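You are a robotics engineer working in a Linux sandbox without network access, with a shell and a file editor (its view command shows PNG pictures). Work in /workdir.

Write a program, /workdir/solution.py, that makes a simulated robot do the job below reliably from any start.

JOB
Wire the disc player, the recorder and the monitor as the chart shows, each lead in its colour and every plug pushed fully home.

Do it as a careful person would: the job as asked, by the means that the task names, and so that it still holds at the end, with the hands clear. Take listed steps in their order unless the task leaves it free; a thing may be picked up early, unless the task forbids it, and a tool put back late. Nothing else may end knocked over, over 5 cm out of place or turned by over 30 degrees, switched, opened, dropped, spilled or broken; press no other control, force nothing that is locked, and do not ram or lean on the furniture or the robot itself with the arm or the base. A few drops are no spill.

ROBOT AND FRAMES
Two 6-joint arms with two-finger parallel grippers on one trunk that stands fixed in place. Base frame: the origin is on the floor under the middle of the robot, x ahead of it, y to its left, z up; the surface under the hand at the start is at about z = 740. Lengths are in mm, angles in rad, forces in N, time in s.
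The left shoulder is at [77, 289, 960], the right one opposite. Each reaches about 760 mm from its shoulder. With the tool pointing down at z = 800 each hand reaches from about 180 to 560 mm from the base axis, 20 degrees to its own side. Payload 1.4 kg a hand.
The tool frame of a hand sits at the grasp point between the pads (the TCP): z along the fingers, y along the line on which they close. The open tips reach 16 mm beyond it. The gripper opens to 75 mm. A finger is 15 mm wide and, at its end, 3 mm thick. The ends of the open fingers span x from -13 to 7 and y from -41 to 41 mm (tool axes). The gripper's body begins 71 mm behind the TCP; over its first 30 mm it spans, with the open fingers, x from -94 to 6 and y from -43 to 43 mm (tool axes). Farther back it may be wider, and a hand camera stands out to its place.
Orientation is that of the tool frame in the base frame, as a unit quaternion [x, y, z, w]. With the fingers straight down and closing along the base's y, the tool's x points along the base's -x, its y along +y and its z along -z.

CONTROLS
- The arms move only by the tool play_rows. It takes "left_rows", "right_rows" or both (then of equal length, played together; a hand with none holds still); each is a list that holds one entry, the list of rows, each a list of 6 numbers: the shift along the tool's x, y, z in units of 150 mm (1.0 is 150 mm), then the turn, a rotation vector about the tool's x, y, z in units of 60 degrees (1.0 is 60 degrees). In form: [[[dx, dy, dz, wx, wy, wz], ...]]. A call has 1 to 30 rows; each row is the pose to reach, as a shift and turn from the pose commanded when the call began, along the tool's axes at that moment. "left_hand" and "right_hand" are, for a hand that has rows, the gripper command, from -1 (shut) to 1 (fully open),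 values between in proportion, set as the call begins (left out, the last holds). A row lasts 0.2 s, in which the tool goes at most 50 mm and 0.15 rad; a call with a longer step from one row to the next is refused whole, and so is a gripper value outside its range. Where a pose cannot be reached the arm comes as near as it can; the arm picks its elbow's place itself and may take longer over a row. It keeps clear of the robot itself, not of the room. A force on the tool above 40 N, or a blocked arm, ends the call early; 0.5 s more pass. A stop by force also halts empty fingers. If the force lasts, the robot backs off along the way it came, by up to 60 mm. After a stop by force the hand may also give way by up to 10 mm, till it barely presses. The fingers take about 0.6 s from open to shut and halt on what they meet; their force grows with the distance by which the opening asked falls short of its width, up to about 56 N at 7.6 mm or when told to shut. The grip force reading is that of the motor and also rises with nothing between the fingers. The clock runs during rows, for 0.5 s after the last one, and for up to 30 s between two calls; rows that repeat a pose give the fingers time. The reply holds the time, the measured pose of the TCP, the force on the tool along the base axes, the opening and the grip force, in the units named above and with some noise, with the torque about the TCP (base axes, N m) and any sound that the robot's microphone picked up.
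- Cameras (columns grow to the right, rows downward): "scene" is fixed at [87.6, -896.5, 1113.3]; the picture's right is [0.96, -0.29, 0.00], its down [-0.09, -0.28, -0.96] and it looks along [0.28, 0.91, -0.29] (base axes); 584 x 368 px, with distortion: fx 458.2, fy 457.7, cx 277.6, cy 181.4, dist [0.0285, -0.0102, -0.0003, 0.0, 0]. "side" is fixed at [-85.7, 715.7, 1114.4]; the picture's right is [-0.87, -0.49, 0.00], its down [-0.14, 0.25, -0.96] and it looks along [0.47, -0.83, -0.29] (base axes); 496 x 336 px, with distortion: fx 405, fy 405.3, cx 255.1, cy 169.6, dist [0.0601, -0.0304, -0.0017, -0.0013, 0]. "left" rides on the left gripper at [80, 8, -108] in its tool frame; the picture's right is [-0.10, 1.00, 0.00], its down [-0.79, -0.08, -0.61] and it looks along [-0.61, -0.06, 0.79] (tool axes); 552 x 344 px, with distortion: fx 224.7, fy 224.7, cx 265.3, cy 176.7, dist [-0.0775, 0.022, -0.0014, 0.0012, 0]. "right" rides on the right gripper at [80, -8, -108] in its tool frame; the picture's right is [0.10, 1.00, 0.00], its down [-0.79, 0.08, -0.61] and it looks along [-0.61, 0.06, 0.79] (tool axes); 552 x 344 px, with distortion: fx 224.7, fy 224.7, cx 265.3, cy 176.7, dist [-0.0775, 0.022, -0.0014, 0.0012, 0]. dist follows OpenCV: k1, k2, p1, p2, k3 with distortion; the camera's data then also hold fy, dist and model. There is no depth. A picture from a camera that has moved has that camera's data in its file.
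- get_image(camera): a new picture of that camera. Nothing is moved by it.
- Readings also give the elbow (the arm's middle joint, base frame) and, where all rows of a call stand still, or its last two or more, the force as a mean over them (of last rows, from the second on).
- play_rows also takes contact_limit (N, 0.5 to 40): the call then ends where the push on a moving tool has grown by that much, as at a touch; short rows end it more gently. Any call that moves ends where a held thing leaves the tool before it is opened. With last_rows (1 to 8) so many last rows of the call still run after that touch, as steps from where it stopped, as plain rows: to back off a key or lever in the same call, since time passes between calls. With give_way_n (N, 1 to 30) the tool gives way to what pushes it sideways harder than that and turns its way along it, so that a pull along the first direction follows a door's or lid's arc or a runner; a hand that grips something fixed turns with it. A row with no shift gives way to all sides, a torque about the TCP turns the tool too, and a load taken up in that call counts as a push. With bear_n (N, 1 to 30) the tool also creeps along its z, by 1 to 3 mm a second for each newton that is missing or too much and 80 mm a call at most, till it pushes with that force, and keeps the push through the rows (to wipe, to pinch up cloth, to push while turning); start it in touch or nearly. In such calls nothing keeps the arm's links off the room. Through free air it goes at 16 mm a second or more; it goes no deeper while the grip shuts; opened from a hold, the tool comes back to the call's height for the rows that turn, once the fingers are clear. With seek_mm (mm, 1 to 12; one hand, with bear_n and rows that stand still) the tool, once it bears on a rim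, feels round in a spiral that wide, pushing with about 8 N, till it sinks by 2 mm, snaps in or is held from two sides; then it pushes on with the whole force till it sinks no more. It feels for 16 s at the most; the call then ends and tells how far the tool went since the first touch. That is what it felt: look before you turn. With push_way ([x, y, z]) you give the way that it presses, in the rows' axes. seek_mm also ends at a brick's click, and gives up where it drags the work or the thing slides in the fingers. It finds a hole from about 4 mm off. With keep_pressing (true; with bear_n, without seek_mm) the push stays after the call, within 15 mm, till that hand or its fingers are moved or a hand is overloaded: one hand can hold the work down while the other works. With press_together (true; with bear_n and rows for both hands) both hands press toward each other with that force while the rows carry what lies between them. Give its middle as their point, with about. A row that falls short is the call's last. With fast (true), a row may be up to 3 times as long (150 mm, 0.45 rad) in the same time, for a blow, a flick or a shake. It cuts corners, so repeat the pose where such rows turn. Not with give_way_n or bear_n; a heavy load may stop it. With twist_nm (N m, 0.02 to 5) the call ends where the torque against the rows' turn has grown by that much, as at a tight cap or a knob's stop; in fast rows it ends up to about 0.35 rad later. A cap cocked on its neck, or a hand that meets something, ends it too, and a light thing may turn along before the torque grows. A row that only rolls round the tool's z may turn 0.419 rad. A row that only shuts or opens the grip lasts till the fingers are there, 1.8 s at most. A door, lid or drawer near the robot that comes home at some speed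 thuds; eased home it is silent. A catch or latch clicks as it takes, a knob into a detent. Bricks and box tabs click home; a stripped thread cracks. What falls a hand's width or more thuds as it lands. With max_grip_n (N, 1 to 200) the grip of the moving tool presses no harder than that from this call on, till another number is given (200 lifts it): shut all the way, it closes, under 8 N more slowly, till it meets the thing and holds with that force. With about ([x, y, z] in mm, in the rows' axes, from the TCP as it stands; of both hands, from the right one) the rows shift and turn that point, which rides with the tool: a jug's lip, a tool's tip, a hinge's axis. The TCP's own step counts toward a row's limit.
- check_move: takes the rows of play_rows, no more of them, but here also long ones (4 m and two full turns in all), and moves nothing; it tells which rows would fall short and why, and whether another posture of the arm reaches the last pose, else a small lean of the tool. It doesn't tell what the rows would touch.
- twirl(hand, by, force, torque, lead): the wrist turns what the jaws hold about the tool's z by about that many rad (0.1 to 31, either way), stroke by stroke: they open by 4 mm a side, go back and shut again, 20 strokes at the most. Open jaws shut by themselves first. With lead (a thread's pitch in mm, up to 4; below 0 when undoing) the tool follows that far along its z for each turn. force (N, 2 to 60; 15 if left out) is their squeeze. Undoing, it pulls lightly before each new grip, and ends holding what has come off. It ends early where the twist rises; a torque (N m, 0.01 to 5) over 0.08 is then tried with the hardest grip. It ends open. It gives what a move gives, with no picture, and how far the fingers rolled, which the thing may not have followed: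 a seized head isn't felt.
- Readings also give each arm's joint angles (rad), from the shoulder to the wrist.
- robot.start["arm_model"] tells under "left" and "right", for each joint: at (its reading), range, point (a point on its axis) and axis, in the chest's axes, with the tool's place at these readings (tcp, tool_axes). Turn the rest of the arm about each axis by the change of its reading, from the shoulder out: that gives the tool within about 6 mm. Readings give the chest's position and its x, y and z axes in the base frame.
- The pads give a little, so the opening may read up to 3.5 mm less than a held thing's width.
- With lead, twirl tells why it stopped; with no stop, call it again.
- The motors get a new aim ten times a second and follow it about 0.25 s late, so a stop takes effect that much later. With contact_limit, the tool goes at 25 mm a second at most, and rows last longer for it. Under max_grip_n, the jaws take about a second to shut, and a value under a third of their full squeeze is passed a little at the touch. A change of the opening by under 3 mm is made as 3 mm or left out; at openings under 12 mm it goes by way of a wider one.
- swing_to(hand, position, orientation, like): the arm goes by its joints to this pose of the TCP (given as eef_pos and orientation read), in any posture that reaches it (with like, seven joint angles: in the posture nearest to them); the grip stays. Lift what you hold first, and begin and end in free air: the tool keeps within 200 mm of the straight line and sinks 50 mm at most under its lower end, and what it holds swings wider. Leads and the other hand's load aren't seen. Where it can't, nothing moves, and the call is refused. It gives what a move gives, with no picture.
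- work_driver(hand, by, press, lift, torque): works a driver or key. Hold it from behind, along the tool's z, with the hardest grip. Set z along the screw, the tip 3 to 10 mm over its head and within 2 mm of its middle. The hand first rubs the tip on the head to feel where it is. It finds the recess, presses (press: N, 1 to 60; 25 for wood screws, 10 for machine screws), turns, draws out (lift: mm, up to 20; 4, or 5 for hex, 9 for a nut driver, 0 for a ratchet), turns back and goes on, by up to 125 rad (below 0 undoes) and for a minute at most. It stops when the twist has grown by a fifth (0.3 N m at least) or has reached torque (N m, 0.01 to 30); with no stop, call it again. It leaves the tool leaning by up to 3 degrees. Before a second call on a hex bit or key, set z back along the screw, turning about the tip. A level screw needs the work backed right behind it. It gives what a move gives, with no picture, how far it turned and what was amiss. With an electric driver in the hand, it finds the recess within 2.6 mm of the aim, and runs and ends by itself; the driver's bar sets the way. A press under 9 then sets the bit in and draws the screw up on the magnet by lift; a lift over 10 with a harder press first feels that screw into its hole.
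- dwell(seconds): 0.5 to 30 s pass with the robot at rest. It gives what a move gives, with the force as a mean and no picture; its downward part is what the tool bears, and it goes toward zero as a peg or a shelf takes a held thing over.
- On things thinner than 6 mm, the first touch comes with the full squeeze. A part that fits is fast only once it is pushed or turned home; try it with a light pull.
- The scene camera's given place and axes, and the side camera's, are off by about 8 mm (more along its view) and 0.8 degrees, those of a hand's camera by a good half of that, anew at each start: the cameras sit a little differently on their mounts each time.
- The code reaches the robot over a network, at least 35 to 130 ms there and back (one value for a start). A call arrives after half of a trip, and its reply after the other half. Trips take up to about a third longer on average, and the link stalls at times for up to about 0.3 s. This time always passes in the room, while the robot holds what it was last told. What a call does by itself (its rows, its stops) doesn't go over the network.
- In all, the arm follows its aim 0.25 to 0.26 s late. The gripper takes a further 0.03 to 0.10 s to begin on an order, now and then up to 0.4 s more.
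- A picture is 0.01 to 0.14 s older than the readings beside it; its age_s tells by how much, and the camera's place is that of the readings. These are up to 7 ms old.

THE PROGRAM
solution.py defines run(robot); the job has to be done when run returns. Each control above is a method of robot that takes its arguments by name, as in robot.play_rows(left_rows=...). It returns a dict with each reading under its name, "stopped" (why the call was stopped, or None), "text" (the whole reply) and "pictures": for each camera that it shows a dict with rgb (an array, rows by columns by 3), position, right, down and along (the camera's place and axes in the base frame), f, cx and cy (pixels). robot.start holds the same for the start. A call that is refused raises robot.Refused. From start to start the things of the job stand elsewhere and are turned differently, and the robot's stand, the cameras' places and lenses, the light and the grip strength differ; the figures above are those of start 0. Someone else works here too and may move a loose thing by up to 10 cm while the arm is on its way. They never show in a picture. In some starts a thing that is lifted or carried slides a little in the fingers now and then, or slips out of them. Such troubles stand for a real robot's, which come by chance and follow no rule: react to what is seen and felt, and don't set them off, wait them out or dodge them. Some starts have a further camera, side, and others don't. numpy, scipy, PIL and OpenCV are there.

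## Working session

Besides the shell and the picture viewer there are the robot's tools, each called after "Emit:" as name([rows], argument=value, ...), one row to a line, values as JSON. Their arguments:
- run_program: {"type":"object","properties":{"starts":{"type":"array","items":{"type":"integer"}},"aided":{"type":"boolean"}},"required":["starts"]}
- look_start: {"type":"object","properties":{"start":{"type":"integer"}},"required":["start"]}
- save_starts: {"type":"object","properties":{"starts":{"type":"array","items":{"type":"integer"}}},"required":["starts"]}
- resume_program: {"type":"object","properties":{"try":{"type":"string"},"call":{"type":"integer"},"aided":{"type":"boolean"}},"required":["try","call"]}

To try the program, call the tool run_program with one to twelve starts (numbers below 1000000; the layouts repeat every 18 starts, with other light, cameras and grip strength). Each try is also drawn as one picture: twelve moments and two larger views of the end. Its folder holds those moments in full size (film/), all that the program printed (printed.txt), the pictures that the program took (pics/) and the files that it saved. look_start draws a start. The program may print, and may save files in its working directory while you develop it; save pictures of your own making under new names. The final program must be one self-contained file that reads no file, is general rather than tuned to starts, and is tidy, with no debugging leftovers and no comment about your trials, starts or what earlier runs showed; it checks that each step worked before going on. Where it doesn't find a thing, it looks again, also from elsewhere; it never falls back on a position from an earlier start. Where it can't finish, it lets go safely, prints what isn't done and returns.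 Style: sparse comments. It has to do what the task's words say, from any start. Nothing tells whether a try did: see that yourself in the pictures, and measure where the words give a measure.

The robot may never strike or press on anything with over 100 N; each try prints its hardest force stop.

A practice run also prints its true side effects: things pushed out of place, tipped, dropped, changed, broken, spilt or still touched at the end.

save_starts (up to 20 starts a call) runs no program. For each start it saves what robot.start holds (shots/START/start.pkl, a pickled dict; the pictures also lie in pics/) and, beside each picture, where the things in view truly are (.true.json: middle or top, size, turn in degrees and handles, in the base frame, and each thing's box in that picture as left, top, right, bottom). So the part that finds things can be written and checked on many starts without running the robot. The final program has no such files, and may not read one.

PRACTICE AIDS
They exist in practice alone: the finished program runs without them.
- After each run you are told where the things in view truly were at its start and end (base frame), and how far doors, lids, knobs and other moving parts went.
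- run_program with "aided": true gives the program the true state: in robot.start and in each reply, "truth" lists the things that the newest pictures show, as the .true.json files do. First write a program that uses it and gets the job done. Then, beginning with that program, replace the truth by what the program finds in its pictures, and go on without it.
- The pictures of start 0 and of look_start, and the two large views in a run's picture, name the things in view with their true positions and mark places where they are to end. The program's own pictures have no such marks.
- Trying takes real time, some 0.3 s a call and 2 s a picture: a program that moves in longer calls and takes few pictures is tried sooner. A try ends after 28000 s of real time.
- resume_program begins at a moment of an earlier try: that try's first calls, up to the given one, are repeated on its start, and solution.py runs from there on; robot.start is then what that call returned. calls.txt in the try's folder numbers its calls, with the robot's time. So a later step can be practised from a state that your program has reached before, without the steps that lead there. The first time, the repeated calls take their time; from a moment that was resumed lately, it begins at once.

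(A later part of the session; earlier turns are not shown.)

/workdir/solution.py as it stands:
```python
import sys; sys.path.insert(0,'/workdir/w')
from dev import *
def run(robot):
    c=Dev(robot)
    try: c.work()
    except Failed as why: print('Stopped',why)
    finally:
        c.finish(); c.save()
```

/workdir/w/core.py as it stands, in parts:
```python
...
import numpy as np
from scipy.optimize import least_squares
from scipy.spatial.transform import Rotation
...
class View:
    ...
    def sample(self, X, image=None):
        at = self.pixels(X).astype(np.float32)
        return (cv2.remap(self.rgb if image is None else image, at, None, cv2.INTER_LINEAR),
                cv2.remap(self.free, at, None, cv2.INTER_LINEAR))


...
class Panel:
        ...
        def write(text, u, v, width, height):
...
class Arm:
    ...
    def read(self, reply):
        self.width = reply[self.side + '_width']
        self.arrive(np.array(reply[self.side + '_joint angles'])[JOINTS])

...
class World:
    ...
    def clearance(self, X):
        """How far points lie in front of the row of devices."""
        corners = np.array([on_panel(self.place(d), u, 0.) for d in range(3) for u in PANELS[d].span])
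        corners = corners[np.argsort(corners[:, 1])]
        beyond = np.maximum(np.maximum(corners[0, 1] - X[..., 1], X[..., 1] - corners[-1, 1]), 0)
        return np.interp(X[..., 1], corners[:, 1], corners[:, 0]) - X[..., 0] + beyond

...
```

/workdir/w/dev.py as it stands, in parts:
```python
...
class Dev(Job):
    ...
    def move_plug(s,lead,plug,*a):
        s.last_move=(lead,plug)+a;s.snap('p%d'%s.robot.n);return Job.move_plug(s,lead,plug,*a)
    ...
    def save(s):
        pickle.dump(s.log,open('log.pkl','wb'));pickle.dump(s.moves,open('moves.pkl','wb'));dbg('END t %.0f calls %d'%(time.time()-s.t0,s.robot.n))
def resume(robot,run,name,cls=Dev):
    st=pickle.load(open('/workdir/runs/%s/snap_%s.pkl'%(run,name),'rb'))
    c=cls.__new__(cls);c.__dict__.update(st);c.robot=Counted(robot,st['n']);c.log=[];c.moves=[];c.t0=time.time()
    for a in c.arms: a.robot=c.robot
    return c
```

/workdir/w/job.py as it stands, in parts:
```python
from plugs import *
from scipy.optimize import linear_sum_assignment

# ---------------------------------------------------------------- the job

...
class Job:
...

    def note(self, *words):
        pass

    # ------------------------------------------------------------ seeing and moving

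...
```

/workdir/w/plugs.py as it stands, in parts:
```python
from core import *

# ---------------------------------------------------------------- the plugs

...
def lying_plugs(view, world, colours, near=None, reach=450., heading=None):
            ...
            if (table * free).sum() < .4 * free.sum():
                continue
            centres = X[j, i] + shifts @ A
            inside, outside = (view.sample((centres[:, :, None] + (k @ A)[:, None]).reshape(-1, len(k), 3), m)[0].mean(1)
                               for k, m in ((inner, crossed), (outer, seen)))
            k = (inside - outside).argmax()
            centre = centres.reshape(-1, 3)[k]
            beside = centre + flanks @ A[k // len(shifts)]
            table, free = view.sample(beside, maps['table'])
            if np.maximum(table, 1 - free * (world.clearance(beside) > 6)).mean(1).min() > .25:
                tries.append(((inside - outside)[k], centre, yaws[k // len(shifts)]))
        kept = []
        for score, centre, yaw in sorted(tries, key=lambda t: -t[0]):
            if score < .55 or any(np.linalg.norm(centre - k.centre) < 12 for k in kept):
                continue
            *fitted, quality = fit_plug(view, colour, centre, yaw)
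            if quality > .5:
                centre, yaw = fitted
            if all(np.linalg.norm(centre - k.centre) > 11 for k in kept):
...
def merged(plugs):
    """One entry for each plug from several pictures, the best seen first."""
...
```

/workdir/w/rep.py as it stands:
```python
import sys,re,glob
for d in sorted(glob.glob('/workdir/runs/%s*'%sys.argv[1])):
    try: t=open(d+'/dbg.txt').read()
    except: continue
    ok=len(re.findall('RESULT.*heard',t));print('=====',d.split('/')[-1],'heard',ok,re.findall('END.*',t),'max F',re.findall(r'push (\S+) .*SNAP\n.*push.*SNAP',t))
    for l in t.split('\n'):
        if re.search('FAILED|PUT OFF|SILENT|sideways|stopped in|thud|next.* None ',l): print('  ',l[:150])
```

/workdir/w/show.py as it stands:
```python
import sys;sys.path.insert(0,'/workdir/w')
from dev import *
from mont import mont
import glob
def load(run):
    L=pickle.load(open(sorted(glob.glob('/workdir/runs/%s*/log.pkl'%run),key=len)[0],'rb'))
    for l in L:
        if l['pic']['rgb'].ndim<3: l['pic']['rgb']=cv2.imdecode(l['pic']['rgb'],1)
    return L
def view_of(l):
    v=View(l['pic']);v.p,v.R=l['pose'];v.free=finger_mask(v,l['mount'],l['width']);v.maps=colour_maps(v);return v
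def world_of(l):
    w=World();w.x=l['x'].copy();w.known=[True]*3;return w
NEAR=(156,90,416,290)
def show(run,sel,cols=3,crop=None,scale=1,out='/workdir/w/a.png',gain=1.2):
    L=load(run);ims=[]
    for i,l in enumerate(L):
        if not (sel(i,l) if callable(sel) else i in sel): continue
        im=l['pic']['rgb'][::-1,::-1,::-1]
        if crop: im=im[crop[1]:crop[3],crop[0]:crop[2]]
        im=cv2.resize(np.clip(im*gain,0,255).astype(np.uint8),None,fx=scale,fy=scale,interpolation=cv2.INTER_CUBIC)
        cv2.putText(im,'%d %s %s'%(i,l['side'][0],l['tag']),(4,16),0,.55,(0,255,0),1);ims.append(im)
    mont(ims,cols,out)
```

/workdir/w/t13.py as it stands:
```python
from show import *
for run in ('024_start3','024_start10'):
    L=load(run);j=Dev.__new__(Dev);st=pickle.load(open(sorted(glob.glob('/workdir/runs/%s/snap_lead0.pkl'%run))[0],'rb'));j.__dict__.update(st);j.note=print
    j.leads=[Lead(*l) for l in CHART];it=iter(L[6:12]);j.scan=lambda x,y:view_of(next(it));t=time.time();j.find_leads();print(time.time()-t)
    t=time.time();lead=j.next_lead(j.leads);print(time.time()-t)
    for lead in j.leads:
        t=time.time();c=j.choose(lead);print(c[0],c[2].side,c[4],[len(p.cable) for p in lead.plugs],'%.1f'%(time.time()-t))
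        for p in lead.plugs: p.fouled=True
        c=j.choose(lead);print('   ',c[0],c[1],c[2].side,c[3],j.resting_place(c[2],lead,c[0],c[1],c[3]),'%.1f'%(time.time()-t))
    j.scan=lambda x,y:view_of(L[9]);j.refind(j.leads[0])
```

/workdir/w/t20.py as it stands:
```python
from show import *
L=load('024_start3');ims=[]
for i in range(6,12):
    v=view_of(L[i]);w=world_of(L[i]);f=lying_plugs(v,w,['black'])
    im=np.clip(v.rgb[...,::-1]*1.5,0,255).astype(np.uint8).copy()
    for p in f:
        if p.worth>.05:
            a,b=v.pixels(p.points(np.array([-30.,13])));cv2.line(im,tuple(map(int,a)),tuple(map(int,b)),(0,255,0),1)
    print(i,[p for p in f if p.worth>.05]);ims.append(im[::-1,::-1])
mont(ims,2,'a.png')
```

View /workdir/w/a.png

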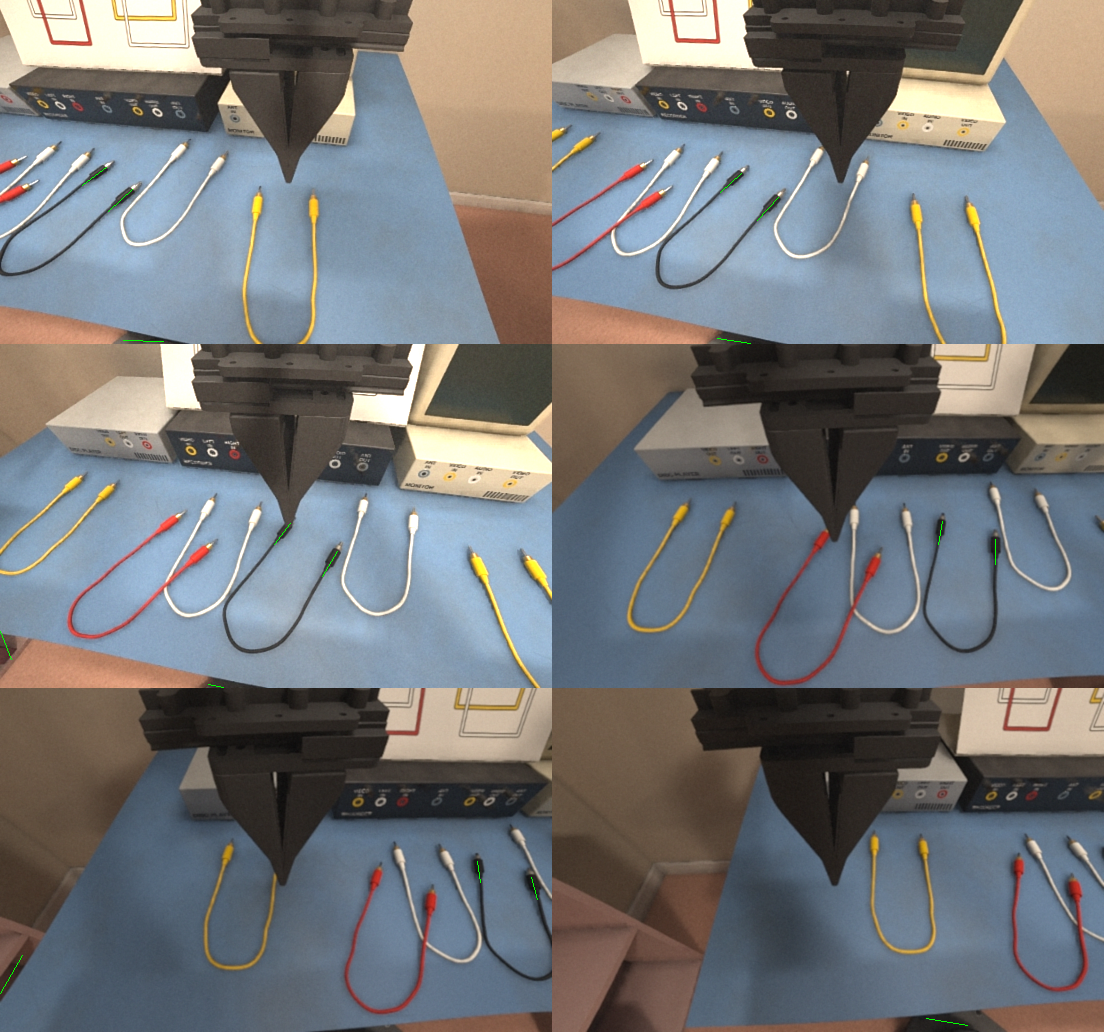

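```bash
cd /workdir/w && python3 - <<'E'
s=open('plugs.py').read()
s=s.replace("""            table, free = view.sample(beside, maps['table'])
            if np.maximum(table, 1 - free * (world.clearance(beside) > 6)).mean(1).min() > .25:
""","""            table = view.sample(beside, np.maximum(maps['table'], 1 - view.free))[0]
            if np.maximum(table, world.clearance(beside) < 6).mean(1).min() > .25:
""")
open('plugs.py','w').write(s)
E
python3 t20.py; python3 t13.py 2>&1 | grep found | cut -c1-600
cat > merge.py <<'E'
import re
parts=[open('/workdir/w/%s.py'%n).read() for n in ('core','plugs','job')]
parts[1]=parts[1].replace('from core import *\n\n','')
parts[2]=parts[2].replace('from plugs import *\n','').replace('from scipy.optimize import linear_sum_assignment\n\n','')
parts[0]=parts[0].replace('import least_squares','import least_squares, linear_sum_assignment')
s='\n\n'.join(parts)
s=s.replace('    def note(self, *words):\n        pass\n\n','')
s=re.sub(r'^ *self\.note\(.*\n','',s,flags=re.M)
compile(s,'solution.py','exec')
open('/workdir/w/merged.py','w').write(s)
print(len(s.split('\n')),'lines')
E
python3 merge.py
```

```text
6 [<black 353 -146 -27° w0.47>, <black 390 -76 -29° w0.29>]
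7 [<black 352 -146 -28° w0.65>, <black 389 -76 -26° w0.50>]
8 [<black 350 -146 -27° w0.52>, <black 391 -77 -27° w0.28>]
9 [<black 350 -145 -30° w0.61>, <black 389 -76 -29° w0.63>]
10 [<black 387 -74 -30° w0.44>, <black 349 -145 -32° w0.21>]
11 []
found [<red 338 38 -35° w3.18>, <red 384 102 -34° w2.76>, <black 352 -146 -28° w2.41>, <white 420 50 -8° w2.16>, <black 389 -76 -29° w2.14>, <white 406 -30 -10° w1.96>, <yellow 453 324 -11° w1.89>, <yellow 354 -349 2° w1.74>, <yellow 358 -428 2° w1.64>, <yellow 436 246 -10° w1.46>, <white 442 -198 -19° w1.22>, <white 419 -273 -18° w0.96>]
found [<yellow 360 191 -3° w2.71>, <yellow 363 271 -2° w2.37>, <white 373 -140 18° w2.31>, <white 351 -63 19° w2.19>, <white 441 22 -22° w2.16>, <yellow 425 -308 18° w1.78>, <black 433 -30 17° w1.67>, <red 460 201 -39° w1.59>, <white 475 95 -22° w1.39>, <black 462 -107 21° w1.24>, <red 511 263 -38° w1.14>, <yellow 451 -383 17° w0.88>, <black 363 -50 12° w0.37>, <red 355 179 -172° w0.22>, <black 372 -149 -159° w0.20>, <white 471 200 -46° w0.13>, <white 524 265 -43° w0.10>, <white 479 284 172° w0.09>, <white 585 -554 -52° w0.05>]
1360 lines
```

Emit:
run_program(starts=[10,0], aided=true)

```text
start 10: the program ran to its end; ended at 815 s after 518 calls; force stops 0; side effects: none; picture: runs/025_start10/film.png
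truly, at the start (base frame, mm): yellow lead middle [241.0, 248.0, 741.0]; yellow plug middle [345.0, 292.0, 746.0], turned -88.0 degrees; yellow plug middle [348.0, 213.0, 747.0], turned -88.0 degrees; white lead middle [360.0, 121.0, 743.0]; white plug middle [469.0, 122.0, 746.0], turned -111.0 degrees; white plug middle [441.0, 47.0, 746.0], turned -111.0 degrees; red lead middle [378.0, 257.0, 743.0]; red plug middle [492.0, 292.0, 746.0], turned -124.0 degrees; red plug middle [446.0, 226.0, 746.0], turned -124.0 degrees; black lead middle [365.0, -80.0, 747.0]; black plug middle [436.0, -1.0, 746.0], turned -66.0 degrees; black plug middle [469.0, -74.0, 746.0], turned -66.0 degrees; yellow lead middle [369.0, -359.0, 743.0]; yellow plug middle [449.0, -281.0, 746.0], turned -67.0 degrees; yellow plug middle [481.0, -354.0, 746.0], turned -67.0 degrees; white lead middle [277.0, -116.0, 743.0]
truly, at the end (base frame, mm): yellow lead middle [441.0, 254.0, 764.0]; yellow plug middle [537.0, 339.0, 785.0], turned -90.0 degrees; yellow plug middle [536.0, 170.0, 785.0], turned -90.0 degrees; white lead middle [452.0, 220.0, 767.0]; white plug middle [537.0, 299.0, 785.0], turned 91.0 degrees; white plug middle [536.0, 130.0, 785.0], turned -91.0 degrees; red lead middle [449.0, 188.0, 765.0]; red plug middle [537.0, 260.0, 785.0], turned -90.0 degrees; red plug middle [536.0, 90.0, 785.0], turned -91.0 degrees; black lead middle [434.0, -177.0, 762.0]; black plug middle [533.0, -125.0, 785.0], turned -90.0 degrees; black plug middle [522.0, -233.0, 785.0], turned -91.0 degrees; yellow lead middle [446.0, -154.0, 770.0]; yellow plug middle [536.0, -40.0, 785.0], turned -90.0 degrees; yellow plug middle [523.0, -275.0, 785.0], turned -91.0 degrees; white lead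 middle [450.0, -197.0, 774.0]
Trying again: a cable caught
Trying again: a white plug was missed
Trying again: a white plug was missed

start 0: the program ran to its end; ended at 1984 s after 1055 calls; force stops 0; side effects: none; picture: runs/025_start0/film.png
truly, at the start (base frame, mm): yellow lead middle [302.0, 311.0, 743.0]; yellow plug middle [411.0, 338.0, 746.0], turned -97.0 degrees; yellow plug middle [401.0, 259.0, 746.0], turned -97.0 degrees; white lead middle [298.0, -35.0, 744.0]; white plug middle [397.0, -16.0, 746.0], turned -108.0 degrees; white plug middle [394.0, -103.0, 746.0], turned -107.0 degrees; red lead middle [313.0, 193.0, 743.0]; red plug middle [421.0, 224.0, 746.0], turned -95.0 degrees; red plug middle [414.0, 144.0, 746.0], turned -95.0 degrees; black lead middle [336.0, -97.0, 743.0]; black plug middle [440.0, -71.0, 746.0], turned -98.0 degrees; black plug middle [429.0, -151.0, 746.0], turned -98.0 degrees; yellow lead middle [332.0, -415.0, 743.0]; yellow plug middle [437.0, -374.0, 746.0], turned -90.0 degrees; yellow plug middle [437.0, -454.0, 746.0], turned -90.0 degrees; white lead middle [283.0, -183.0, 743.0]
truly, at the end (base frame, mm): yellow lead middle [379.0, 197.0, 765.0]; yellow plug middle [463.0, 291.0, 785.0], turned -84.0 degrees; yellow plug middle [486.0, 120.0, 785.0], turned -90.0 degrees; white lead middle [326.0, 225.0, 758.0]; white plug middle [467.0, 252.0, 785.0], turned -85.0 degrees; white plug middle [326.0, 103.0, 748.0], turned -147.0 degrees; red lead middle [383.0, 121.0, 763.0]; red plug middle [471.0, 212.0, 785.0], turned -84.0 degrees; red plug middle [486.0, 40.0, 785.0], turned -90.0 degrees; black lead middle [404.0, -192.0, 764.0]; black plug middle [483.0, -175.0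, 785.0], turned -90.0 degrees; black plug middle [446.0, -167.0, 749.0], turned 50.0 degrees; yellow lead middle [332.0, -415.0, 743.0]; yellow plug middle [437.0, -374.0, 746.0], turned -90.0 degrees; yellow plug middle [437.0, -454.0, 746.0], turned -90.0 degrees; white lead middle [413.0, -247.0, 766.0]
Trying again: a white plug had moved
Trying again: a cable lay beside a white plug
Trying again: a white plug was missed
Trying again: a white plug was missed
Trying again: a white plug was missed
Trying again: a black plug had moved
Trying again: a black plug was missed
Trying again: a black plug was missed
Trying again: a black plug was missed
Trying again: a black plug had moved
Trying again: a yellow plug was missed
Trying again: a yellow plug was missed
Trying again: a yellow plug was missed
Trying again: a yellow plug was missed
Trying again: a yellow plug was missed
Trying again: a yellow plug was missed
Trying again: a yellow plug was missed
Trying again: a white plug was missed
Trying again: a white plug was missed
Trying again: a white plug was missed
Trying again: a white plug was missed
Trying again: a white plug was missed
Trying again: a white plug was missed
Trying again: a white plug was missed
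Trying again: a black plug was missed
Trying again: a black plug was missed
Trying again: a black plug was missed
Trying again: a black plug was missed
Trying again: a black plug had moved
Trying again: a black plug was missed
Trying again: a black plug was missed
Trying again: a yellow plug was missed
Trying again: a yellow plug was missed
Trying again: a yellow plug was missed
Trying again: a yellow plug was missed
Trying again: a yellow plug was missed
Trying again: a yellow plug was missed
Trying again: a yellow plug was missed
Trying again: a white plug was missed
Trying again: a white plug was missed
Trying again: a white plug was missed
Trying again: a white plug was missed
Trying again: a white plug was missed
Trying again: a white plug was missed
Trying again: a white plug was missed
Trying again: a black plug had moved
Trying again: a black plug had moved
Trying again: a black plug had moved
Trying again: a black plug was missed
Trying again: a black plug had moved
Trying again: a black plug was missed
Trying again: a black plug was missed
Trying again: a yellow plug was missed
Trying again: a yellow plug was missed
Trying again: a yellow plug was missed
Trying again: a yellow plug was missed
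Trying again: a yellow plug was missed
Trying again: a yellow plug was missed
Trying again: a yellow plug was missed
Not done: no white plug in LEFT IN of the recorder
Not done: no black plug in ANT IN of the monitor
Not done: no yellow plug in VIDEO OUT of the recorder
Not done: no yellow plug in VIDEO IN of the monitor
```

```bash
cd /workdir/w && python3 rep.py 025 | head -60; head -220 ../runs/025_start0/dbg.txt | cut -c1-200
```

```text
===== 025_start0 heard 8 ['END t 1709 calls 1055'] max F ['9', '9']
   [240 #60] FAILED a white plug had moved
   [249 #63] FAILED a cable lay beside a white plug
   [253 #64] next <white 340 79 -62° w1.51> None left [ 0. 28.] <white 308 137 -59° w0.00>
   [275 #67] FAILED a white plug was missed
   [288 #70] FAILED a white plug was missed
   [301 #73] FAILED a white plug was missed
   [329 #79] sideways 1.5543921829471532
   [342 #82] FAILED a black plug had moved
   [355 #85] FAILED a black plug was missed
   [359 #86] next <black 468 -163 41° w1.98> None right [ 0. 28.] <black 433 -192 32° w0.00>
   [382 #89] FAILED a black plug was missed
   [397 #93] FAILED a black plug was missed
   [401 #94] next <black 445 -169 164° w1.98> None right [180.  28.] False
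   [406 #96] FAILED a black plug had moved
   [418 #99] FAILED a yellow plug was missed
   [430 #102] FAILED a yellow plug was missed
   [442 #105] FAILED a yellow plug was missed
   [454 #108] FAILED a yellow plug was missed
   [466 #111] FAILED a yellow plug was missed
   [478 #114] FAILED a yellow plug was missed
   [490 #117] FAILED a yellow plug was missed
   [514 #125] FAILED a white plug was missed
   [527 #128] FAILED a white plug was missed
   [540 #131] FAILED a white plug was missed
   [553 #134] FAILED a white plug was missed
   [566 #137] FAILED a white plug was missed
   [579 #140] FAILED a white plug was missed
   [592 #143] FAILED a white plug was missed
   [606 #146] FAILED a black plug was missed
   [621 #150] FAILED a black plug was missed
   [636 #154] FAILED a black plug was missed
   [651 #158] FAILED a black plug was missed
   [655 #159] next <black 444 -170 166° w1.98> None right [180.  28.] False
   [660 #161] FAILED a black plug had moved
   [675 #165] FAILED a black plug was missed
   [679 #166] next <black 445 -170 165° w1.98> None right [180.  28.] False
   [687 #168] FAILED a black plug was missed
   [699 #171] FAILED a yellow plug was missed
   [711 #174] FAILED a yellow plug was missed
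   [723 #177] FAILED a yellow plug was missed
   [735 #180] FAILED a yellow plug was missed
   [747 #183] FAILED a yellow plug was missed
   [759 #186] FAILED a yellow plug was missed
   [771 #189] FAILED a yellow plug was missed
   [795 #197] FAILED a white plug was missed
   [808 #200] FAILED a white plug was missed
   [821 #203] FAILED a white plug was missed
   [834 #206] FAILED a white plug was missed
   [847 #209] FAILED a white plug was missed
   [860 #212] FAILED a white plug was missed
   [873 #215] FAILED a white plug was missed
   [886 #219] FAILED a black plug had moved
   [890 #220] next <black 445 -170 165° w1.98> None right [180.  28.] False
   [895 #222] FAILED a black plug had moved
   [899 #223] next <black 446 -170 164° w1.98> None right [180.  28.] False
   [904 #225] FAILED a black plug had moved
   [918 #229] FAILED a black plug was missed
   [922 #230] next <black 445 -170 165° w1.98> None right [180.  28.] False
   [927 #232] FAILED a black plug had moved
[3 #0]    look survey left 0 jump [ 9.2 -6.7 -0.7]
[5 #1]    look survey left 0 jump [-7.5 -2.4  1.6]
[9 #3]    look survey right 0 jump [4.9 1.9 4.7]
[26 #11] found [<red 411 141 -5° w2.79>, <yellow 399 255 -9° w2.13>, <yellow 409 335 -7° w2.00>, <black 425 -152 -10° w1.98>, <red 418 221 -7° w1.95>, <white 393 -18 -16° w1.94>, <white 389 -105 -18° 
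[26 #11] order [('red', 0), ('white', 1), ('yellow', 0), ('white', 0), ('black', 1), ('yellow', 1)] 1.8346866328499214
SNAP lead0 call 26
[26 #11] ==== lead red ((0, 'RIGHT OUT'), (1, 'RIGHT IN')) t 62
[28 #12] refind [<red 418 221 -5° w0.78>, <red 410 142 -6° w0.77>]
[28 #12] next <red 418 221 -5° w1.95> (0, 'RIGHT OUT') left [ 0. 28.] False
SNAP p28 call 28
[30 #13] seen [<red 416 222 -5° w0.70>]
[30 #13] shift [0. 0. 0.]
[33 #14] seen [<red 420 222 -5° w0.50>]
[33 #14] fouling 0
[35 #14] held [-1.8 -1.7 12.5] 11.3
[39 #15] tip -0.25
[43 #17] offset [-10.3   0.1   0.8]
[44 #17]   last [-4.9 -1.6 -0.6]
[46 #17] push 3 0.0 [4.2 0.3 0.1] 
[47 #17] push 6 0.0 [ 7.4  0.9 -0. ] 
[48 #17] push 9 0.0 [8.9 1.3 0.1] 
   TEXT 49 None ['heard: snap']
[49 #17] push 12 1.7249999999999999 [14.5  1.3  1.6] SNAP
[50 #17] RESULT (0, 'RIGHT OUT') heard stall 8.9 end [14.9  0.4 -0.1]
[54 #18] refind [<red 421 131 -5° w0.76>]
[54 #18] next <red 421 131 -5° w2.79> (1, 'RIGHT IN') left [ 0. 28.] False
SNAP p54 call 54
[56 #19] seen [<red 420 132 -5° w0.71>]
[56 #19] shift [0. 0. 0.]
[59 #20] seen [<red 424 131 -5° w0.52>]
[59 #20] fouling 0
[61 #20] held [-0.9 -1.3 11.6] 11.3
[66 #21] tip 0.0
[70 #23] offset [-10.1  -0.2   1.1]
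[71 #23]   last [-5.  -0.1  0.4]
[73 #23] push 3 0.0 [5.7 1.1 0.6] 
[74 #23] push 6 0.0 [8.4 1.3 0.8] 
   TEXT 75 None ['heard: snap']
[75 #23] push 9 0.0 [13.   1.9  0.3] SNAP
[76 #23] push 12 0.575 [14.2  2.   0.8] SNAP
[77 #23] RESULT (1, 'RIGHT IN') heard stall 13.0 end [15.6  0.7  0.6]
[79 #23] order [('white', 1), ('yellow', 0), ('white', 0), ('black', 1), ('yellow', 1)] 1.688003476451052
SNAP lead1 call 79
[79 #23] ==== lead white ((1, 'AUDIO OUT'), (2, 'AUDIO IN')) t 195
[82 #24] refind []
[84 #25] refind [<white 387 -198 -30° w0.74>, <white 389 -102 -17° w0.74>, <white 393 -15 -20° w0.69>, <white 346 -266 -28° w0.69>]
[84 #25] next <white 387 -198 -30° w1.03> (1, 'AUDIO OUT') right [ 0. 28.] False
SNAP p84 call 84
[86 #26] seen [<white 387 -197 -31° w0.68>]
[86 #26] shift [0. 0. 0.]
[89 #27] seen [<white 390 -199 -30° w0.35>]
[89 #27] fouling 0
[91 #27] held [ 1.3  2.  11.1] 11.3
[95 #28] tip -0.25
[99 #30] offset [-11.4   0.   -0.7]
[100 #30]   last [-2.  -1.   1.1]
[102 #30] push 3 0.0 [2.7 0.7 0. ] 
[103 #30] push 6 0.0 [6.6 1.3 1.3] 
[104 #30] push 9 0.0 [7.9 1.1 1. ] 
[105 #30] push 12 0.575 [8.6 1.  1.1] 
[106 #30] push 14 2.875 [8.6 1.3 1.7] 
[107 #30] push 16 5.175 [8.8 0.6 1.9] 
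   TEXT 108 None ['heard: snap']
[108 #30] push 18 7.475 [11.9  0.6  1.3] SNAP
[109 #30] RESULT (1, 'AUDIO OUT') heard stall 7.9 end [14.9  0.1  0.7]
[113 #31] refind []
[115 #32] refind [<white 394 -102 -16° w0.68>, <white 352 -265 -59° w0.66>, <white 393 -15 -19° w0.64>, <white 340 -93 174° w0.20>, <white 583 -553 -45° w0.06>]
[115 #32] next <white 352 -265 -59° w1.07> (2, 'AUDIO IN') right [ 0. 28.] False
SNAP p115 call 115
[117 #33] seen [<white 352 -266 -59° w0.65>]
[117 #33] shift [0. 0. 0.]
[120 #34] seen [<white 354 -270 -59° w0.25>]
[120 #34] fouling 0
[122 #34] held [ 0.7  0.4 11.3] 11.3
[127 #35] tip 0.0
[131 #37] offset [-12.1  -1.4   0.1]
[132 #37]   last [-3.7 -0.9 -0.3]
[134 #37] push 3 0.0 [ 5.2 -0.3  1. ] 
[135 #37] push 6 0.0 [9.4 1.3 0.4] 
[136 #37] push 9 0.0 [12.5  1.6  0.7] 
[137 #37] push 12 0.0 [13.4  1.4  0.6] 
[138 #37] push 14 0.0 [14.8  2.2  1.5] 
[139 #37] push 16 2.3 [15.   2.1  1.3] 
   TEXT 140 None ['heard: snap']
[140 #37] push 18 4.6 [16.3  1.9  0.8] SNAP
[141 #37] RESULT (2, 'AUDIO IN') heard stall 12.5 end [19.5  0.7 -0. ]
[143 #37] order [('yellow', 0), ('white', 0), ('black', 1), ('yellow', 1)] 0.0
SNAP lead3 call 143
[143 #37] ==== lead yellow ((0, 'VIDEO OUT'), (1, 'VIDEO IN')) t 317
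[145 #38] refind [<yellow 406 338 -7° w0.80>, <yellow 396 259 -7° w0.74>]
[145 #38] next <yellow 396 259 -7° w2.13> (1, 'VIDEO IN') left [ 0. 28.] False
SNAP p145 call 145
[147 #39] seen [<yellow 396 259 -8° w0.70>]
[147 #39] shift [0. 0. 0.]
[150 #40] seen [<yellow 399 259 -7° w0.48>]
[150 #40] fouling 0
[152 #40] held [-2.8 -0.1 12.5] 11.3
[157 #41] tip -0.25
[161 #43] offset [-10.2  -0.4   0.3]
[162 #43]   last [-3.8  0.5  0.5]
[164 #43] push 3 0.0 [4.3 1.2 0.5] 
[165 #43] push 6 0.0 [6.2 1.6 0.6] 
[166 #43] push 9 0.0 [8.5 1.8 1.3] 
[167 #43] push 12 0.575 [10.3  1.7  1.1] 
[168 #43] push 14 2.875 [10.5  2.3  1.2] 
[169 #43] push 16 5.175 [12.3  2.4  1.4] 
   TEXT 170 None ['heard: snap']
[170 #43] push 18 7.475 [13.   2.8  0.6] SNAP
[171 #43] RESULT (1, 'VIDEO IN') heard stall 8.5 end [15.9  1.3  0.4]
[175 #44] refind [<yellow 395 303 51° w0.69>]
[175 #44] next <yellow 395 303 51° w2.00> (0, 'VIDEO OUT') left [ 0. 28.] False
SNAP p175 call 175
[177 #45] seen [<yellow 396 302 49° w0.71>]
[177 #45] shift [0. 0. 0.]
[180 #46] seen [<yellow 398 303 49° w0.52>]
[180 #46] fouling 0
[182 #46] held [ 0.3 -1.3 11.8] 11.3
[186 #47] tip -0.25
[190 #49] offset [-11.4  -0.3   1.2]
[191 #49]   last [-4.4 -0.5  0.2]
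[193 #49] push 3 0.0 [6.2 0.6 1.1] 
[194 #49] push 6 0.0 [8.6 1.8 1.5] 
   TEXT 195 None ['heard: snap']
[195 #49] push 9 0.0 [12.3  1.7  1.7] SNAP
[196 #49] push 12 1.7249999999999999 [13.   1.5  1.7] SNAP
[197 #49] RESULT (0, 'VIDEO OUT') heard stall 12.3 end [14.1  0.5  0.7]
[199 #49] order [('white', 0), ('black', 1), ('yellow', 1)] 0.0
SNAP lead2 call 199
[199 #49] ==== lead white ((0, 'LEFT OUT'), (1, 'LEFT IN')) t 418
[201 #50] refind [<white 394 -17 -16° w0.69>, <white 390 -104 -16° w0.68>, <white 453 -373 135° w0.14>, <white 458 245 17° w0.12>, <white 412 221 45° w0.09>, <white 495 -409 165° w0.07>]
[201 #50] next <white 394 -17 -16° w1.94> (0, 'LEFT OUT') left [ 0. 28.] False
SNAP p201 call 201
[204 #51] seen [<white 393 -17 -18° w0.66>]
[204 #51] shift [0. 0. 0.]
[207 #52] seen [<white 397 -17 -18° w0.42>]
[207 #52] fouling 0
[209 #52] held [-1.  -0.6 12. ] 11.3
[216 #53] tip -0.25
[224 #57] offset [-11.8   0.1   0.5]
[225 #57]   last [-4.5  0.4 -0.1]
[227 #57] push 3 0.0 [4.  0.4 0.4] 
[228 #57] push 6 0.0 [ 7.3 -0.1  0.8] 
[229 #57] push 9 0.0 [9.2 0.8 1.4] 
   TEXT 230 None ['heard: snap']
[230 #57] push 12 1.7249999999999999 [13.7  0.8  1.4] SNAP
[231 #57] RESULT (0, 'LEFT OUT') heard stall 9.2 end [14.4 -0.2  0.1]
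[235 #58] refind [<white 341 75 -60° w0.72>, <white 366 260 172° w0.10>, <white 462 -175 -172° w0.08>, <white 406 -209 -142° w0.08>, <white 549 504 -165° w0.06>]
[235 #58] next <white 341 75 -60° w1.51> (1, 'LEFT IN') left [ 0. 28.] False
SNAP p235 call 235
[237 #59] seen [<white 339 79 -59° w0.66>]
[237 #59] shift [-1.7 -1.   0. ]
[240 #60] seen [<white 330 100 -59° w0.13>]
[240 #60] FAILED a white plug had moved
[244 #61] refind [<white 342 75 -60° w0.70>, <white 367 261 172° w0.11>, <white 556 503 -165° w0.06>]
[244 #61] next <white 342 75 -60° w1.51> (1, 'LEFT IN') left [ 0. 28.] False
SNAP p244 call 244
[246 #62] seen [<white 340 79 -60° w0.66>]
[246 #62] shift [-1.7 -1.   0. ]
[249 #63] seen [<white 340 79 -60° w0.23>]
[249 #63] fouling 69
[249 #63] FAILED a cable lay beside a white plug
[253 #64] refind [<white 340 79 -62° w0.74>, <white 373 261 0° w0.10>, <white 493 -176 -173° w0.10>, <white 408 -210 -142° w0.07>, <white 556 503 -165° w0.06>]
[253 #64] next <white 340 79 -62° w1.51> None left [ 0. 28.] <white 308 137 -59° w0.00>
SNAP p253 call 253
[257 #64] held [-1.3  1.6 12.5] 1.4
[261 #64]    move left [312.3 164.5 768. ] err [-7.   4.2 32.4]
[262 #64]    move left [312.3 164.5 757. ] err [-1.  -0.9 43.9]
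[264 #64]    move left [284.6 164.4 885. ] err [ 2.8 -1.2 42.7]
[265 #64]    move left [300.  164.5 920. ] err [-1.5 -0.5 34.6]
[266 #65] refind [<white 326 106 -58° w0.62>, <white 383 259 172° w0.11>]
[266 #65] next <white 326 106 -58° w1.51> (1, 'LEFT IN') left [ 0. 28.] False
SNAP p266 call 266
[267 #65]    move left [323.6 110.2 818. ] err [-3.6  0.8 36. ]
[268 #66] seen [<white 325 106 -56° w0.70>]
[268 #66] shift [-4.4 -0.6 -0. ]
[269 #66]    move left [318.1 109.4 774. ] err [-5.7  3.2 35. ]
[270 #66]    move left [322.5 110.  774. ] err [-2.   1.9 41. ]
[272 #67] seen [<white 325 106 -55° w0.54>]
[272 #67] fouling 76
[273 #67]    move left [322.6 110.  755.5] err [-0.6 -0.3 42.7]
[274 #67] held [19.   1.  47.2] 0.0
[275 #67]    move left [315.2 119.5 823.1] err [ 0.4 -0.5 35.5]
[275 #67] FAILED a white plug was missed
[277 #67]    move left [301.4 139.  942.1] err [ 1.5 -0.8 31.8]
[278 #67]    move left [300.  106.2 920. ] err [-2.1  2.6 30.5]
[279 #68] refind [<white 326 107 -59° w0.72>, <white 379 264 -15° w0.10>]
[279 #68] next <white 326 107 -59° w1.51> (1, 'LEFT IN') left [ 0. 28.] False
SNAP p279 call 279
[280 #68]    move left [323.7 110.7 817.9] err [-5.9  1.3 34. ]
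[281 #69] seen [<white 325 106 -55° w0.68>]
[281 #69] shift [-4.4 -0.6 -0. ]
[282 #69]    move left [318.  109.3 773.9] err [-5.1  5.  34.8]
[283 #69]    move left [322.4 109.9 773.9] err [-0.1 -0.2 43.8]
[285 #70] seen [<white 325 106 -56° w0.57>]
[285 #70] fouling 80
[286 #70]    move left [322.6 110.  755.4] err [ 0.8  0.8 43.6]
[287 #70] held [19.3 -1.1 48.2] 0.0
[288 #70]    move left [316.6 120.7 824.1] err [ 2.4 -1.2 38.7]
[288 #70] FAILED a white plug was missed
[290 #70]    move left [304.2 140.4 945. ] err [ 0.4 -0.9 32.6]
[291 #70]    move left [300.  106.2 920. ] err [-2.6  1.4 30.7]
[292 #71] refind [<white 326 107 -59° w0.72>, <white 388 262 -15° w0.09>]
[292 #71] next <white 326 107 -59° w1.51> (1, 'LEFT IN') left [ 0. 28.] False
SNAP p292 call 292
[293 #71]    move left [323.6 110.7 817.9] err [-6.   1.3 35.1]
[294 #72] seen [<white 325 106 -55° w0.68>]
[294 #72] shift [-4.4 -0.6 -0. ]
[295 #72]    move left [317.8 109.2 773.9] err [-6.1  3.7 35.2]
[296 #72]    move left [322.3 109.8 773.9] err [-0.8  0.9 44. ]
[298 #73] seen [<white 325 106 -55° w0.56>]
[298 #73] fouling 78
[299 #73]    move left [322.2 110.  755.4] err [ 0.8  0.3 44. ]
[300 #73] held [20.  -0.6 48.2] 0.0
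[301 #73]    move left [316.1 120.2 824.4] err [ 0.6 -2.  40.3]
[301 #73] FAILED a white plug was missed
[303 #73]    move left [301.4 138.8 946.7] err [ 0.5 -1.  33.2]
[303 #73] order [('black', 1), ('yellow', 1)] 0.0
SNAP lead4 call 303
[303 #73] ==== lead black ((1, 'ANT OUT'), (2, 'ANT IN')) t 599
[304 #73]    move left [290. 400. 930.] err [-2.9 -1.1 34.9]
```

```bash
cd /workdir/w && sed -n 252,266p ../runs/025_start0/calls.txt | cut -c1-600; sed -n 220,290p ../runs/025_start0/dbg.txt | cut -c1-200; python3 - <<'E'
import pickle,numpy as np
np.set_printoptions(precision=3,suppress=True,linewidth=200)
M=pickle.load(open('/workdir/runs/025_start0/moves.pkl','rb'))
k=[i for i,m in enumerate(M) if np.linalg.norm(m['err'])>20][0]
for m in M[k-6:k+4]: print(m['side'],m['tag'],'q',m['q'],'order-q',m['order']-m['q'],'err',m['err'])
E
```

```text
252 436.4 s play_rows
253 436.6 s get_image
254 442.4 s play_rows
255 443.6 s play_rows
256 445.5 s play_rows
257 446.9 s play_rows
258 448.6 s play_rows
259 452.9 s play_rows
260 454.4 s play_rows
261 455.7 s play_rows
262 458.2 s play_rows
263 459.7 s play_rows
264 461.8 s play_rows
265 465.0 s play_rows
266 465.1 s get_image
[304 #73]    move left [290. 400. 930.] err [-2.9 -1.1 34.9]
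[306 #74] refind [<black 434 -49 -20° w0.43>, <black 433 -151 -24° w0.36>]
[306 #74] next <black 434 -49 -20° w1.50> (1, 'ANT OUT') right [ 0. 28.] False
SNAP p306 call 306
[308 #75] seen [<black 437 -50 -20° w0.68>]
[308 #75] shift [0. 0. 0.]
[311 #76] seen [<black 438 -46 -1° w0.25>]
[311 #76] fouling 0
[313 #76] held [-0.7  0.5 11.7] 11.3
[318 #77] tip 1.0
[322 #79] offset [-10.6   0.8   0.5]
[323 #79]   last [-4.5 -1.1  0.1]
[325 #79] push 3 0.0 [ 1.5  0.9 -0.1] 
[326 #79] push 6 0.0 [2.5 1.1 0.3] 
[327 #79] push 9 0.0 [3.2 0.7 0.1] 
[329 #79] sideways 1.5543921829471532
[330 #79] push 12 0.575 [4.6 0.8 0.3] 
   TEXT 331 None ['heard: snap']
[331 #79] push 14 2.875 [7.5 1.  0.8] SNAP
[332 #79] RESULT (1, 'ANT OUT') heard stall 3.2 end [9.8 0.7 0.2]
[336 #80] refind [<black 450 -167 54° w0.51>]
[336 #80] next <black 450 -167 54° w1.98> (2, 'ANT IN') right [ 0. 28.] False
SNAP p336 call 336
[338 #81] seen [<black 455 -160 52° w0.47>, <black 456 -137 23° w0.07>]
[338 #81] shift [4.9 6.3 0. ]
[342 #82] seen [<black 461 -154 56° w0.24>, <black 451 -169 56° w0.25>]
[342 #82] FAILED a black plug had moved
[346 #83] refind [<black 458 -163 56° w0.44>]
[346 #83] next <black 458 -163 56° w1.98> (2, 'ANT IN') right [ 0. 28.] False
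SNAP p346 call 346
[348 #84]    look locate right 2 jump [ 0.1 -0.7  0.1]
[348 #84] seen [<black 459 -161 59° w0.51>, <black 473 -151 31° w0.10>]
[348 #84] shift [-12.9 -36.6  -0. ]
[350 #84]    move right [ 456.9 -164.7  774. ] err [-12.9 -23.4  -3.6]
[352 #85]    look locate right 0 jump [-0.6  0.2  0.3]
[352 #85] seen [<black 466 -160 49° w0.38>]
[352 #85] fouling 0
[353 #85]    move right [ 463.1 -163.9  755.5] err [-11.3 -28.1  10.6]
[354 #85] held [-22.9  11.5  29.8] 0.0
[355 #85] FAILED a black plug was missed
[359 #86] refind [<black 468 -163 41° w0.50>]
[359 #86] next <black 468 -163 41° w1.98> None right [ 0. 28.] <black 433 -192 32° w0.00>
SNAP p359 call 359
[362 #86]    move right [ 429.5 -194.8  755.5] err [6.8 1.5 5.4]
[363 #86] held [ 8.2  2.6 10.7] 1.6
[365 #86]    move right [ 364.3 -219.3  826. ] err [ 7.6 -0.1  1.7]
[367 #86]    move right [ 287.3 -229.2  798. ] err [-3.3 -1.4  8. ]
[368 #86]    move right [ 287.3 -229.2  768. ] err [-9.3 -3.  37.4]
[369 #86]    move right [ 287.3 -229.2  757. ] err [-2.2  1.5 49.7]
[371 #86]    move right [ 256.2 -227.   895.4] err [-2.   4.4 48.2]
[372 #86]    move right [ 300.  -229.2  920. ] err [-5.4  0.2 41. ]
[373 #87] refind [<black 450 -168 -28° w0.36>]
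[373 #87] next <black 450 -168 -28° w1.98> (2, 'ANT IN') right [ 0. 28.] False
SNAP p373 call 373
[374 #87]    move right [ 445.6 -165.8  818. ] err [-9.2 -3.3 33.4]
[375 #88] seen [<black 450 -169 -21° w0.49>]
[375 #88] shift [8.4 5.4 0. ]
[376 #88]    move right [ 454.  -162.2  774.1] err [-11.9  -3.6  30.4]
[377 #88]    move right [ 445.5 -167.6  774.1] err [-5.9  1.6 41.4]
[379 #89] seen [<black 451 -170 -21° w0.38>, <black 442 -189 -7° w0.08>]
[379 #89] fouling 13
[380 #89]    move right [ 447.1 -167.9  755.6] err [-4.2  3.  48.5]
[381 #89] held [17.7 -1.5 54.5] 0.0
[382 #89]    move right [ 431.7 -160.6  829.1] err [-7.9 -4.8 18. ]
[382 #89] FAILED a black plug was missed
[384 #89]    move right [ 396.3 -157.4  932.6] err [-1.2 -1.  37.6]
[385 #89]    move right [ 387.8 -169.6  920. ] err [-5.  -1.  31.6]
[386 #90] refind [<black 445 -168 160° w0.29>]
[387 #90]    move right [387.6 -69.6 920. ] err [ 4.6  0.6 30.7]
[388 #91] refind [<black 446 -167 -21° w0.65>]
[388 #91] next <black 446 -167 -21° w1.98> (2, 'ANT IN') right [ 0. 28.] False
left travel q [0.604 0.316 1.693 1.159 1.541 0.508] order-q [-0.009  0.016 -0.015  0.005 -0.008  0.008] err [-0.173  0.19   0.618]
left travel q [ 0.511  0.253  2.524 -0.042  1.337 -0.536] order-q [-0.011  0.017  0.012 -0.02  -0.015 -0.012] err [-0.641  0.57   0.125]
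left lift q [ 0.504  0.321  2.539 -0.117  1.319 -0.545] order-q [ 0.005  0.031  0.01  -0.04  -0.012  0.007] err [-2.521  1.13   2.547]
left lift q [ 0.412  0.106  2.648  0.005  1.288 -0.627] order-q [-0.007 -0.009  0.01   0.011 -0.012 -0.012] err [0.949 0.395 0.918]
left carry q [0.548 0.047 2.468 0.23  1.785 0.419] order-q [ 0.008  0.016 -0.019  0.013  0.015  0.011] err [-0.156  1.568 -0.637]
left carry q [0.56  0.129 2.508 0.11  1.801 0.431] order-q [ 0.008  0.032  0.015 -0.038  0.013  0.008] err [-0.276  0.63   3.935]
left travel q [0.562 0.129 2.505 0.148 1.801 0.431] order-q [ 0.01   0.166  0.054 -0.244  0.017  0.011] err [-6.961  4.21  32.366]
left put_down q [0.567 0.141 2.494 0.127 1.805 0.442] order-q [ 0.006  0.191  0.071 -0.266  0.013  0.005] err [-1.038 -0.892 43.892]
left let_go q [ 0.613 -0.192  2.213  0.782  1.82   0.492] order-q [ 0.014  0.023  0.134 -0.186  0.017  0.01 ] err [ 2.846 -1.211 42.704]
left travel q [0.44  0.202 1.709 1.292 1.55  0.354] order-q [-0.01   0.033  0.135 -0.167 -0.011 -0.009] err [-1.534 -0.464 34.573]
```

```bash
cd /workdir && cat > solution.py <<'E'
import sys; sys.path.insert(0,'/workdir/w')
from dev import *
def run(robot):
    c=resume(robot,'025_start0','p253')
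    real=c.robot.r
    class Spy:
        start=real.start;Refused=real.Refused
        def get_image(s,**k): return real.get_image(**k)
        def play_rows(s,**k):
            ck=real.check_move(**{a:b for a,b in k.items() if a.endswith('rows')})
            print('CHECK',{a:b for a,b in ck.items() if a!='pictures'})
            r=real.play_rows(**k);print('PLAY',[a for a in r],r['text']);return r
    c.robot.r=Spy()
    try: c.move_plug(*c.last_move)
    finally: c.save()
E
```

```text
(no output)
```

Emit:
resume_program(try="025_start0", call=253, aided=true)

```text
start 0: the program ran to its end; ended at 462 s after 22 calls; force stops 0; side effects: none; picture: runs/026_start0/film.png
truly, at the start (base frame, mm): yellow lead middle [302.0, 311.0, 743.0]; yellow plug middle [411.0, 338.0, 746.0], turned -97.0 degrees; yellow plug middle [401.0, 259.0, 746.0], turned -97.0 degrees; white lead middle [298.0, -35.0, 744.0]; white plug middle [397.0, -16.0, 746.0], turned -108.0 degrees; white plug middle [394.0, -103.0, 746.0], turned -107.0 degrees; red lead middle [313.0, 193.0, 743.0]; red plug middle [421.0, 224.0, 746.0], turned -95.0 degrees; red plug middle [414.0, 144.0, 746.0], turned -95.0 degrees; black lead middle [336.0, -97.0, 743.0]; black plug middle [440.0, -71.0, 746.0], turned -98.0 degrees; black plug middle [429.0, -151.0, 746.0], turned -98.0 degrees; yellow lead middle [332.0, -415.0, 743.0]; yellow plug middle [437.0, -374.0, 746.0], turned -90.0 degrees; yellow plug middle [437.0, -454.0, 746.0], turned -90.0 degrees; white lead middle [283.0, -183.0, 743.0]
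truly, at the end (base frame, mm): yellow lead middle [379.0, 197.0, 765.0]; yellow plug middle [463.0, 291.0, 785.0], turned -84.0 degrees; yellow plug middle [486.0, 120.0, 785.0], turned -90.0 degrees; white lead middle [326.0, 224.0, 758.0]; white plug middle [467.0, 252.0, 785.0], turned -85.0 degrees; white plug middle [326.0, 100.0, 748.0], turned -149.0 degrees; red lead middle [383.0, 121.0, 763.0]; red plug middle [471.0, 212.0, 785.0], turned -84.0 degrees; red plug middle [486.0, 40.0, 785.0], turned -90.0 degrees; black lead middle [337.0, -68.0, 743.0]; black plug middle [435.0, -49.0, 747.0], turned -110.0 degrees; black plug middle [426.0, -148.0, 747.0], turned -114.0 degrees; yellow lead middle [332.0, -415.0, 743.0]; yellow plug middle [437.0, -374.0, 746.0], turned -90.0 degrees; yellow plug middle [437.0, -454.0, 746.0], turned -90.0 degrees; white lead middle [412.0, -246.0, 769.0]
t': 90, 'foot_top_z': [778.0, 792.0]}, {'name': 'red plug', 'centre': [486.0, 40.0, 785.0], 'size': [13.0, 13.0, 56.0], 'yaw': -90.0, 'tilt': 90, 'foot_top_z': [777.0, 793.0]}, {'name': 'black lead', 'centre': [337.0, -68.0, 743.0], 'corners': [[305.0, -19.0, 742.0], [285.0, -76.0, 742.0], [404.0, -138.0, 746.0], [413.0, -41.0, 746.0]], 'top_z': 746.0}, {'name': 'black plug', 'centre': [435.0, -49.0, 747.0], 'size': [13.0, 13.0, 52.0], 'yaw': -110.0, 'tilt': 90, 'foot_top_z': [740.0, 753.0]}, {'name': 'black plug', 'centre': [426.0, -148.0, 747.0], 'size': [13.0, 13.0, 52.0], 'yaw': -114.0, 'tilt': 90, 'foot_top_z': [740.0, 753.0]}, {'name': 'yellow lead', 'centre': [332.0, -415.0, 743.0], 'corners': [[411.0, -374.0, 746.0], [278.0, -390.0, 742.0], [278.0, -444.0, 742.0], [411.0, -454.0, 746.0]], 'top_z': 746.0}, {'name': 'yellow plug', 'centre': [437.0, -374.0, 746.0],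 'size': [13.0, 13.0, 56.0], 'yaw': -90.0, 'tilt': 90, 'foot_top_z': [740.0, 753.0]}, {'name': 'yellow plug', 'centre': [437.0, -454.0, 746.0], 'size': [13.0, 13.0, 56.0], 'yaw': -90.0, 'tilt': 90, 'foot_top_z': [740.0, 753.0]}, {'name': 'white lead', 'centre': [412.0, -246.0, 769.0], 'corners': [[460.0, -130.0, 785.0], [419.0, -149.0, 776.0], [443.0, -354.0, 781.0], [470.0, -362.0, 785.0]], 'top_z': 785.0}]}
PLAY ['stopped', 'text', 'time', 'left_eef_pos', 'left_orientation', 'left_wrist_force', 'left_moment', 'left_width', 'left_gripper_force', 'left_joint angles', 'left_elbow', 'right_eef_pos', 'right_orientation', 'right_wrist_force', 'right_moment', 'right_width', 'right_gripper_force', 'right_joint angles', 'right_elbow', "left joints allow a turn about the tool's z of", 'chest position', 'chest axes', 'truth', 'pictures'] time: 462.4
left_eef_pos: [286.1, 167.9, 927.1]
left_orientation: [0.039, 0.977, 0.017, 0.21]
left_wrist_force: [0.4, 1.1, -3.8]
left_moment: [-0.07, -0.06, -0.05]
left_width: 24.0
left_gripper_force: 0.0
left_joint angles: [0.611, -0.192, 0.0, 2.213, 0.775, 1.824, 0.489]
left_elbow: [35.0, 317.0, 1219.0]
right_eef_pos: [286.5, -395.7, 935.1]
right_orientation: [0.027, 0.999, 0.024, -0.013]
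right_wrist_force: [-1.0, 0.1, 0.4]
right_moment: [0.02, -0.11, -0.04]
right_width: 0.0
right_gripper_force: 40.2
right_joint angles: [-0.368, 0.113, 0.0, 1.89, 1.18, 1.534, -0.314]
right_elbow: [107.1, -317.9, 1222.1]
left joints allow a turn about the tool's z of: [2.793, -1.571]
chest position: [-0.1, -0.1, 960.0]
chest axes: [[1.0, 0.0, 0.0], [0.0, 1.0, 0.0], [0.0, 0.0, 1.0]]
```

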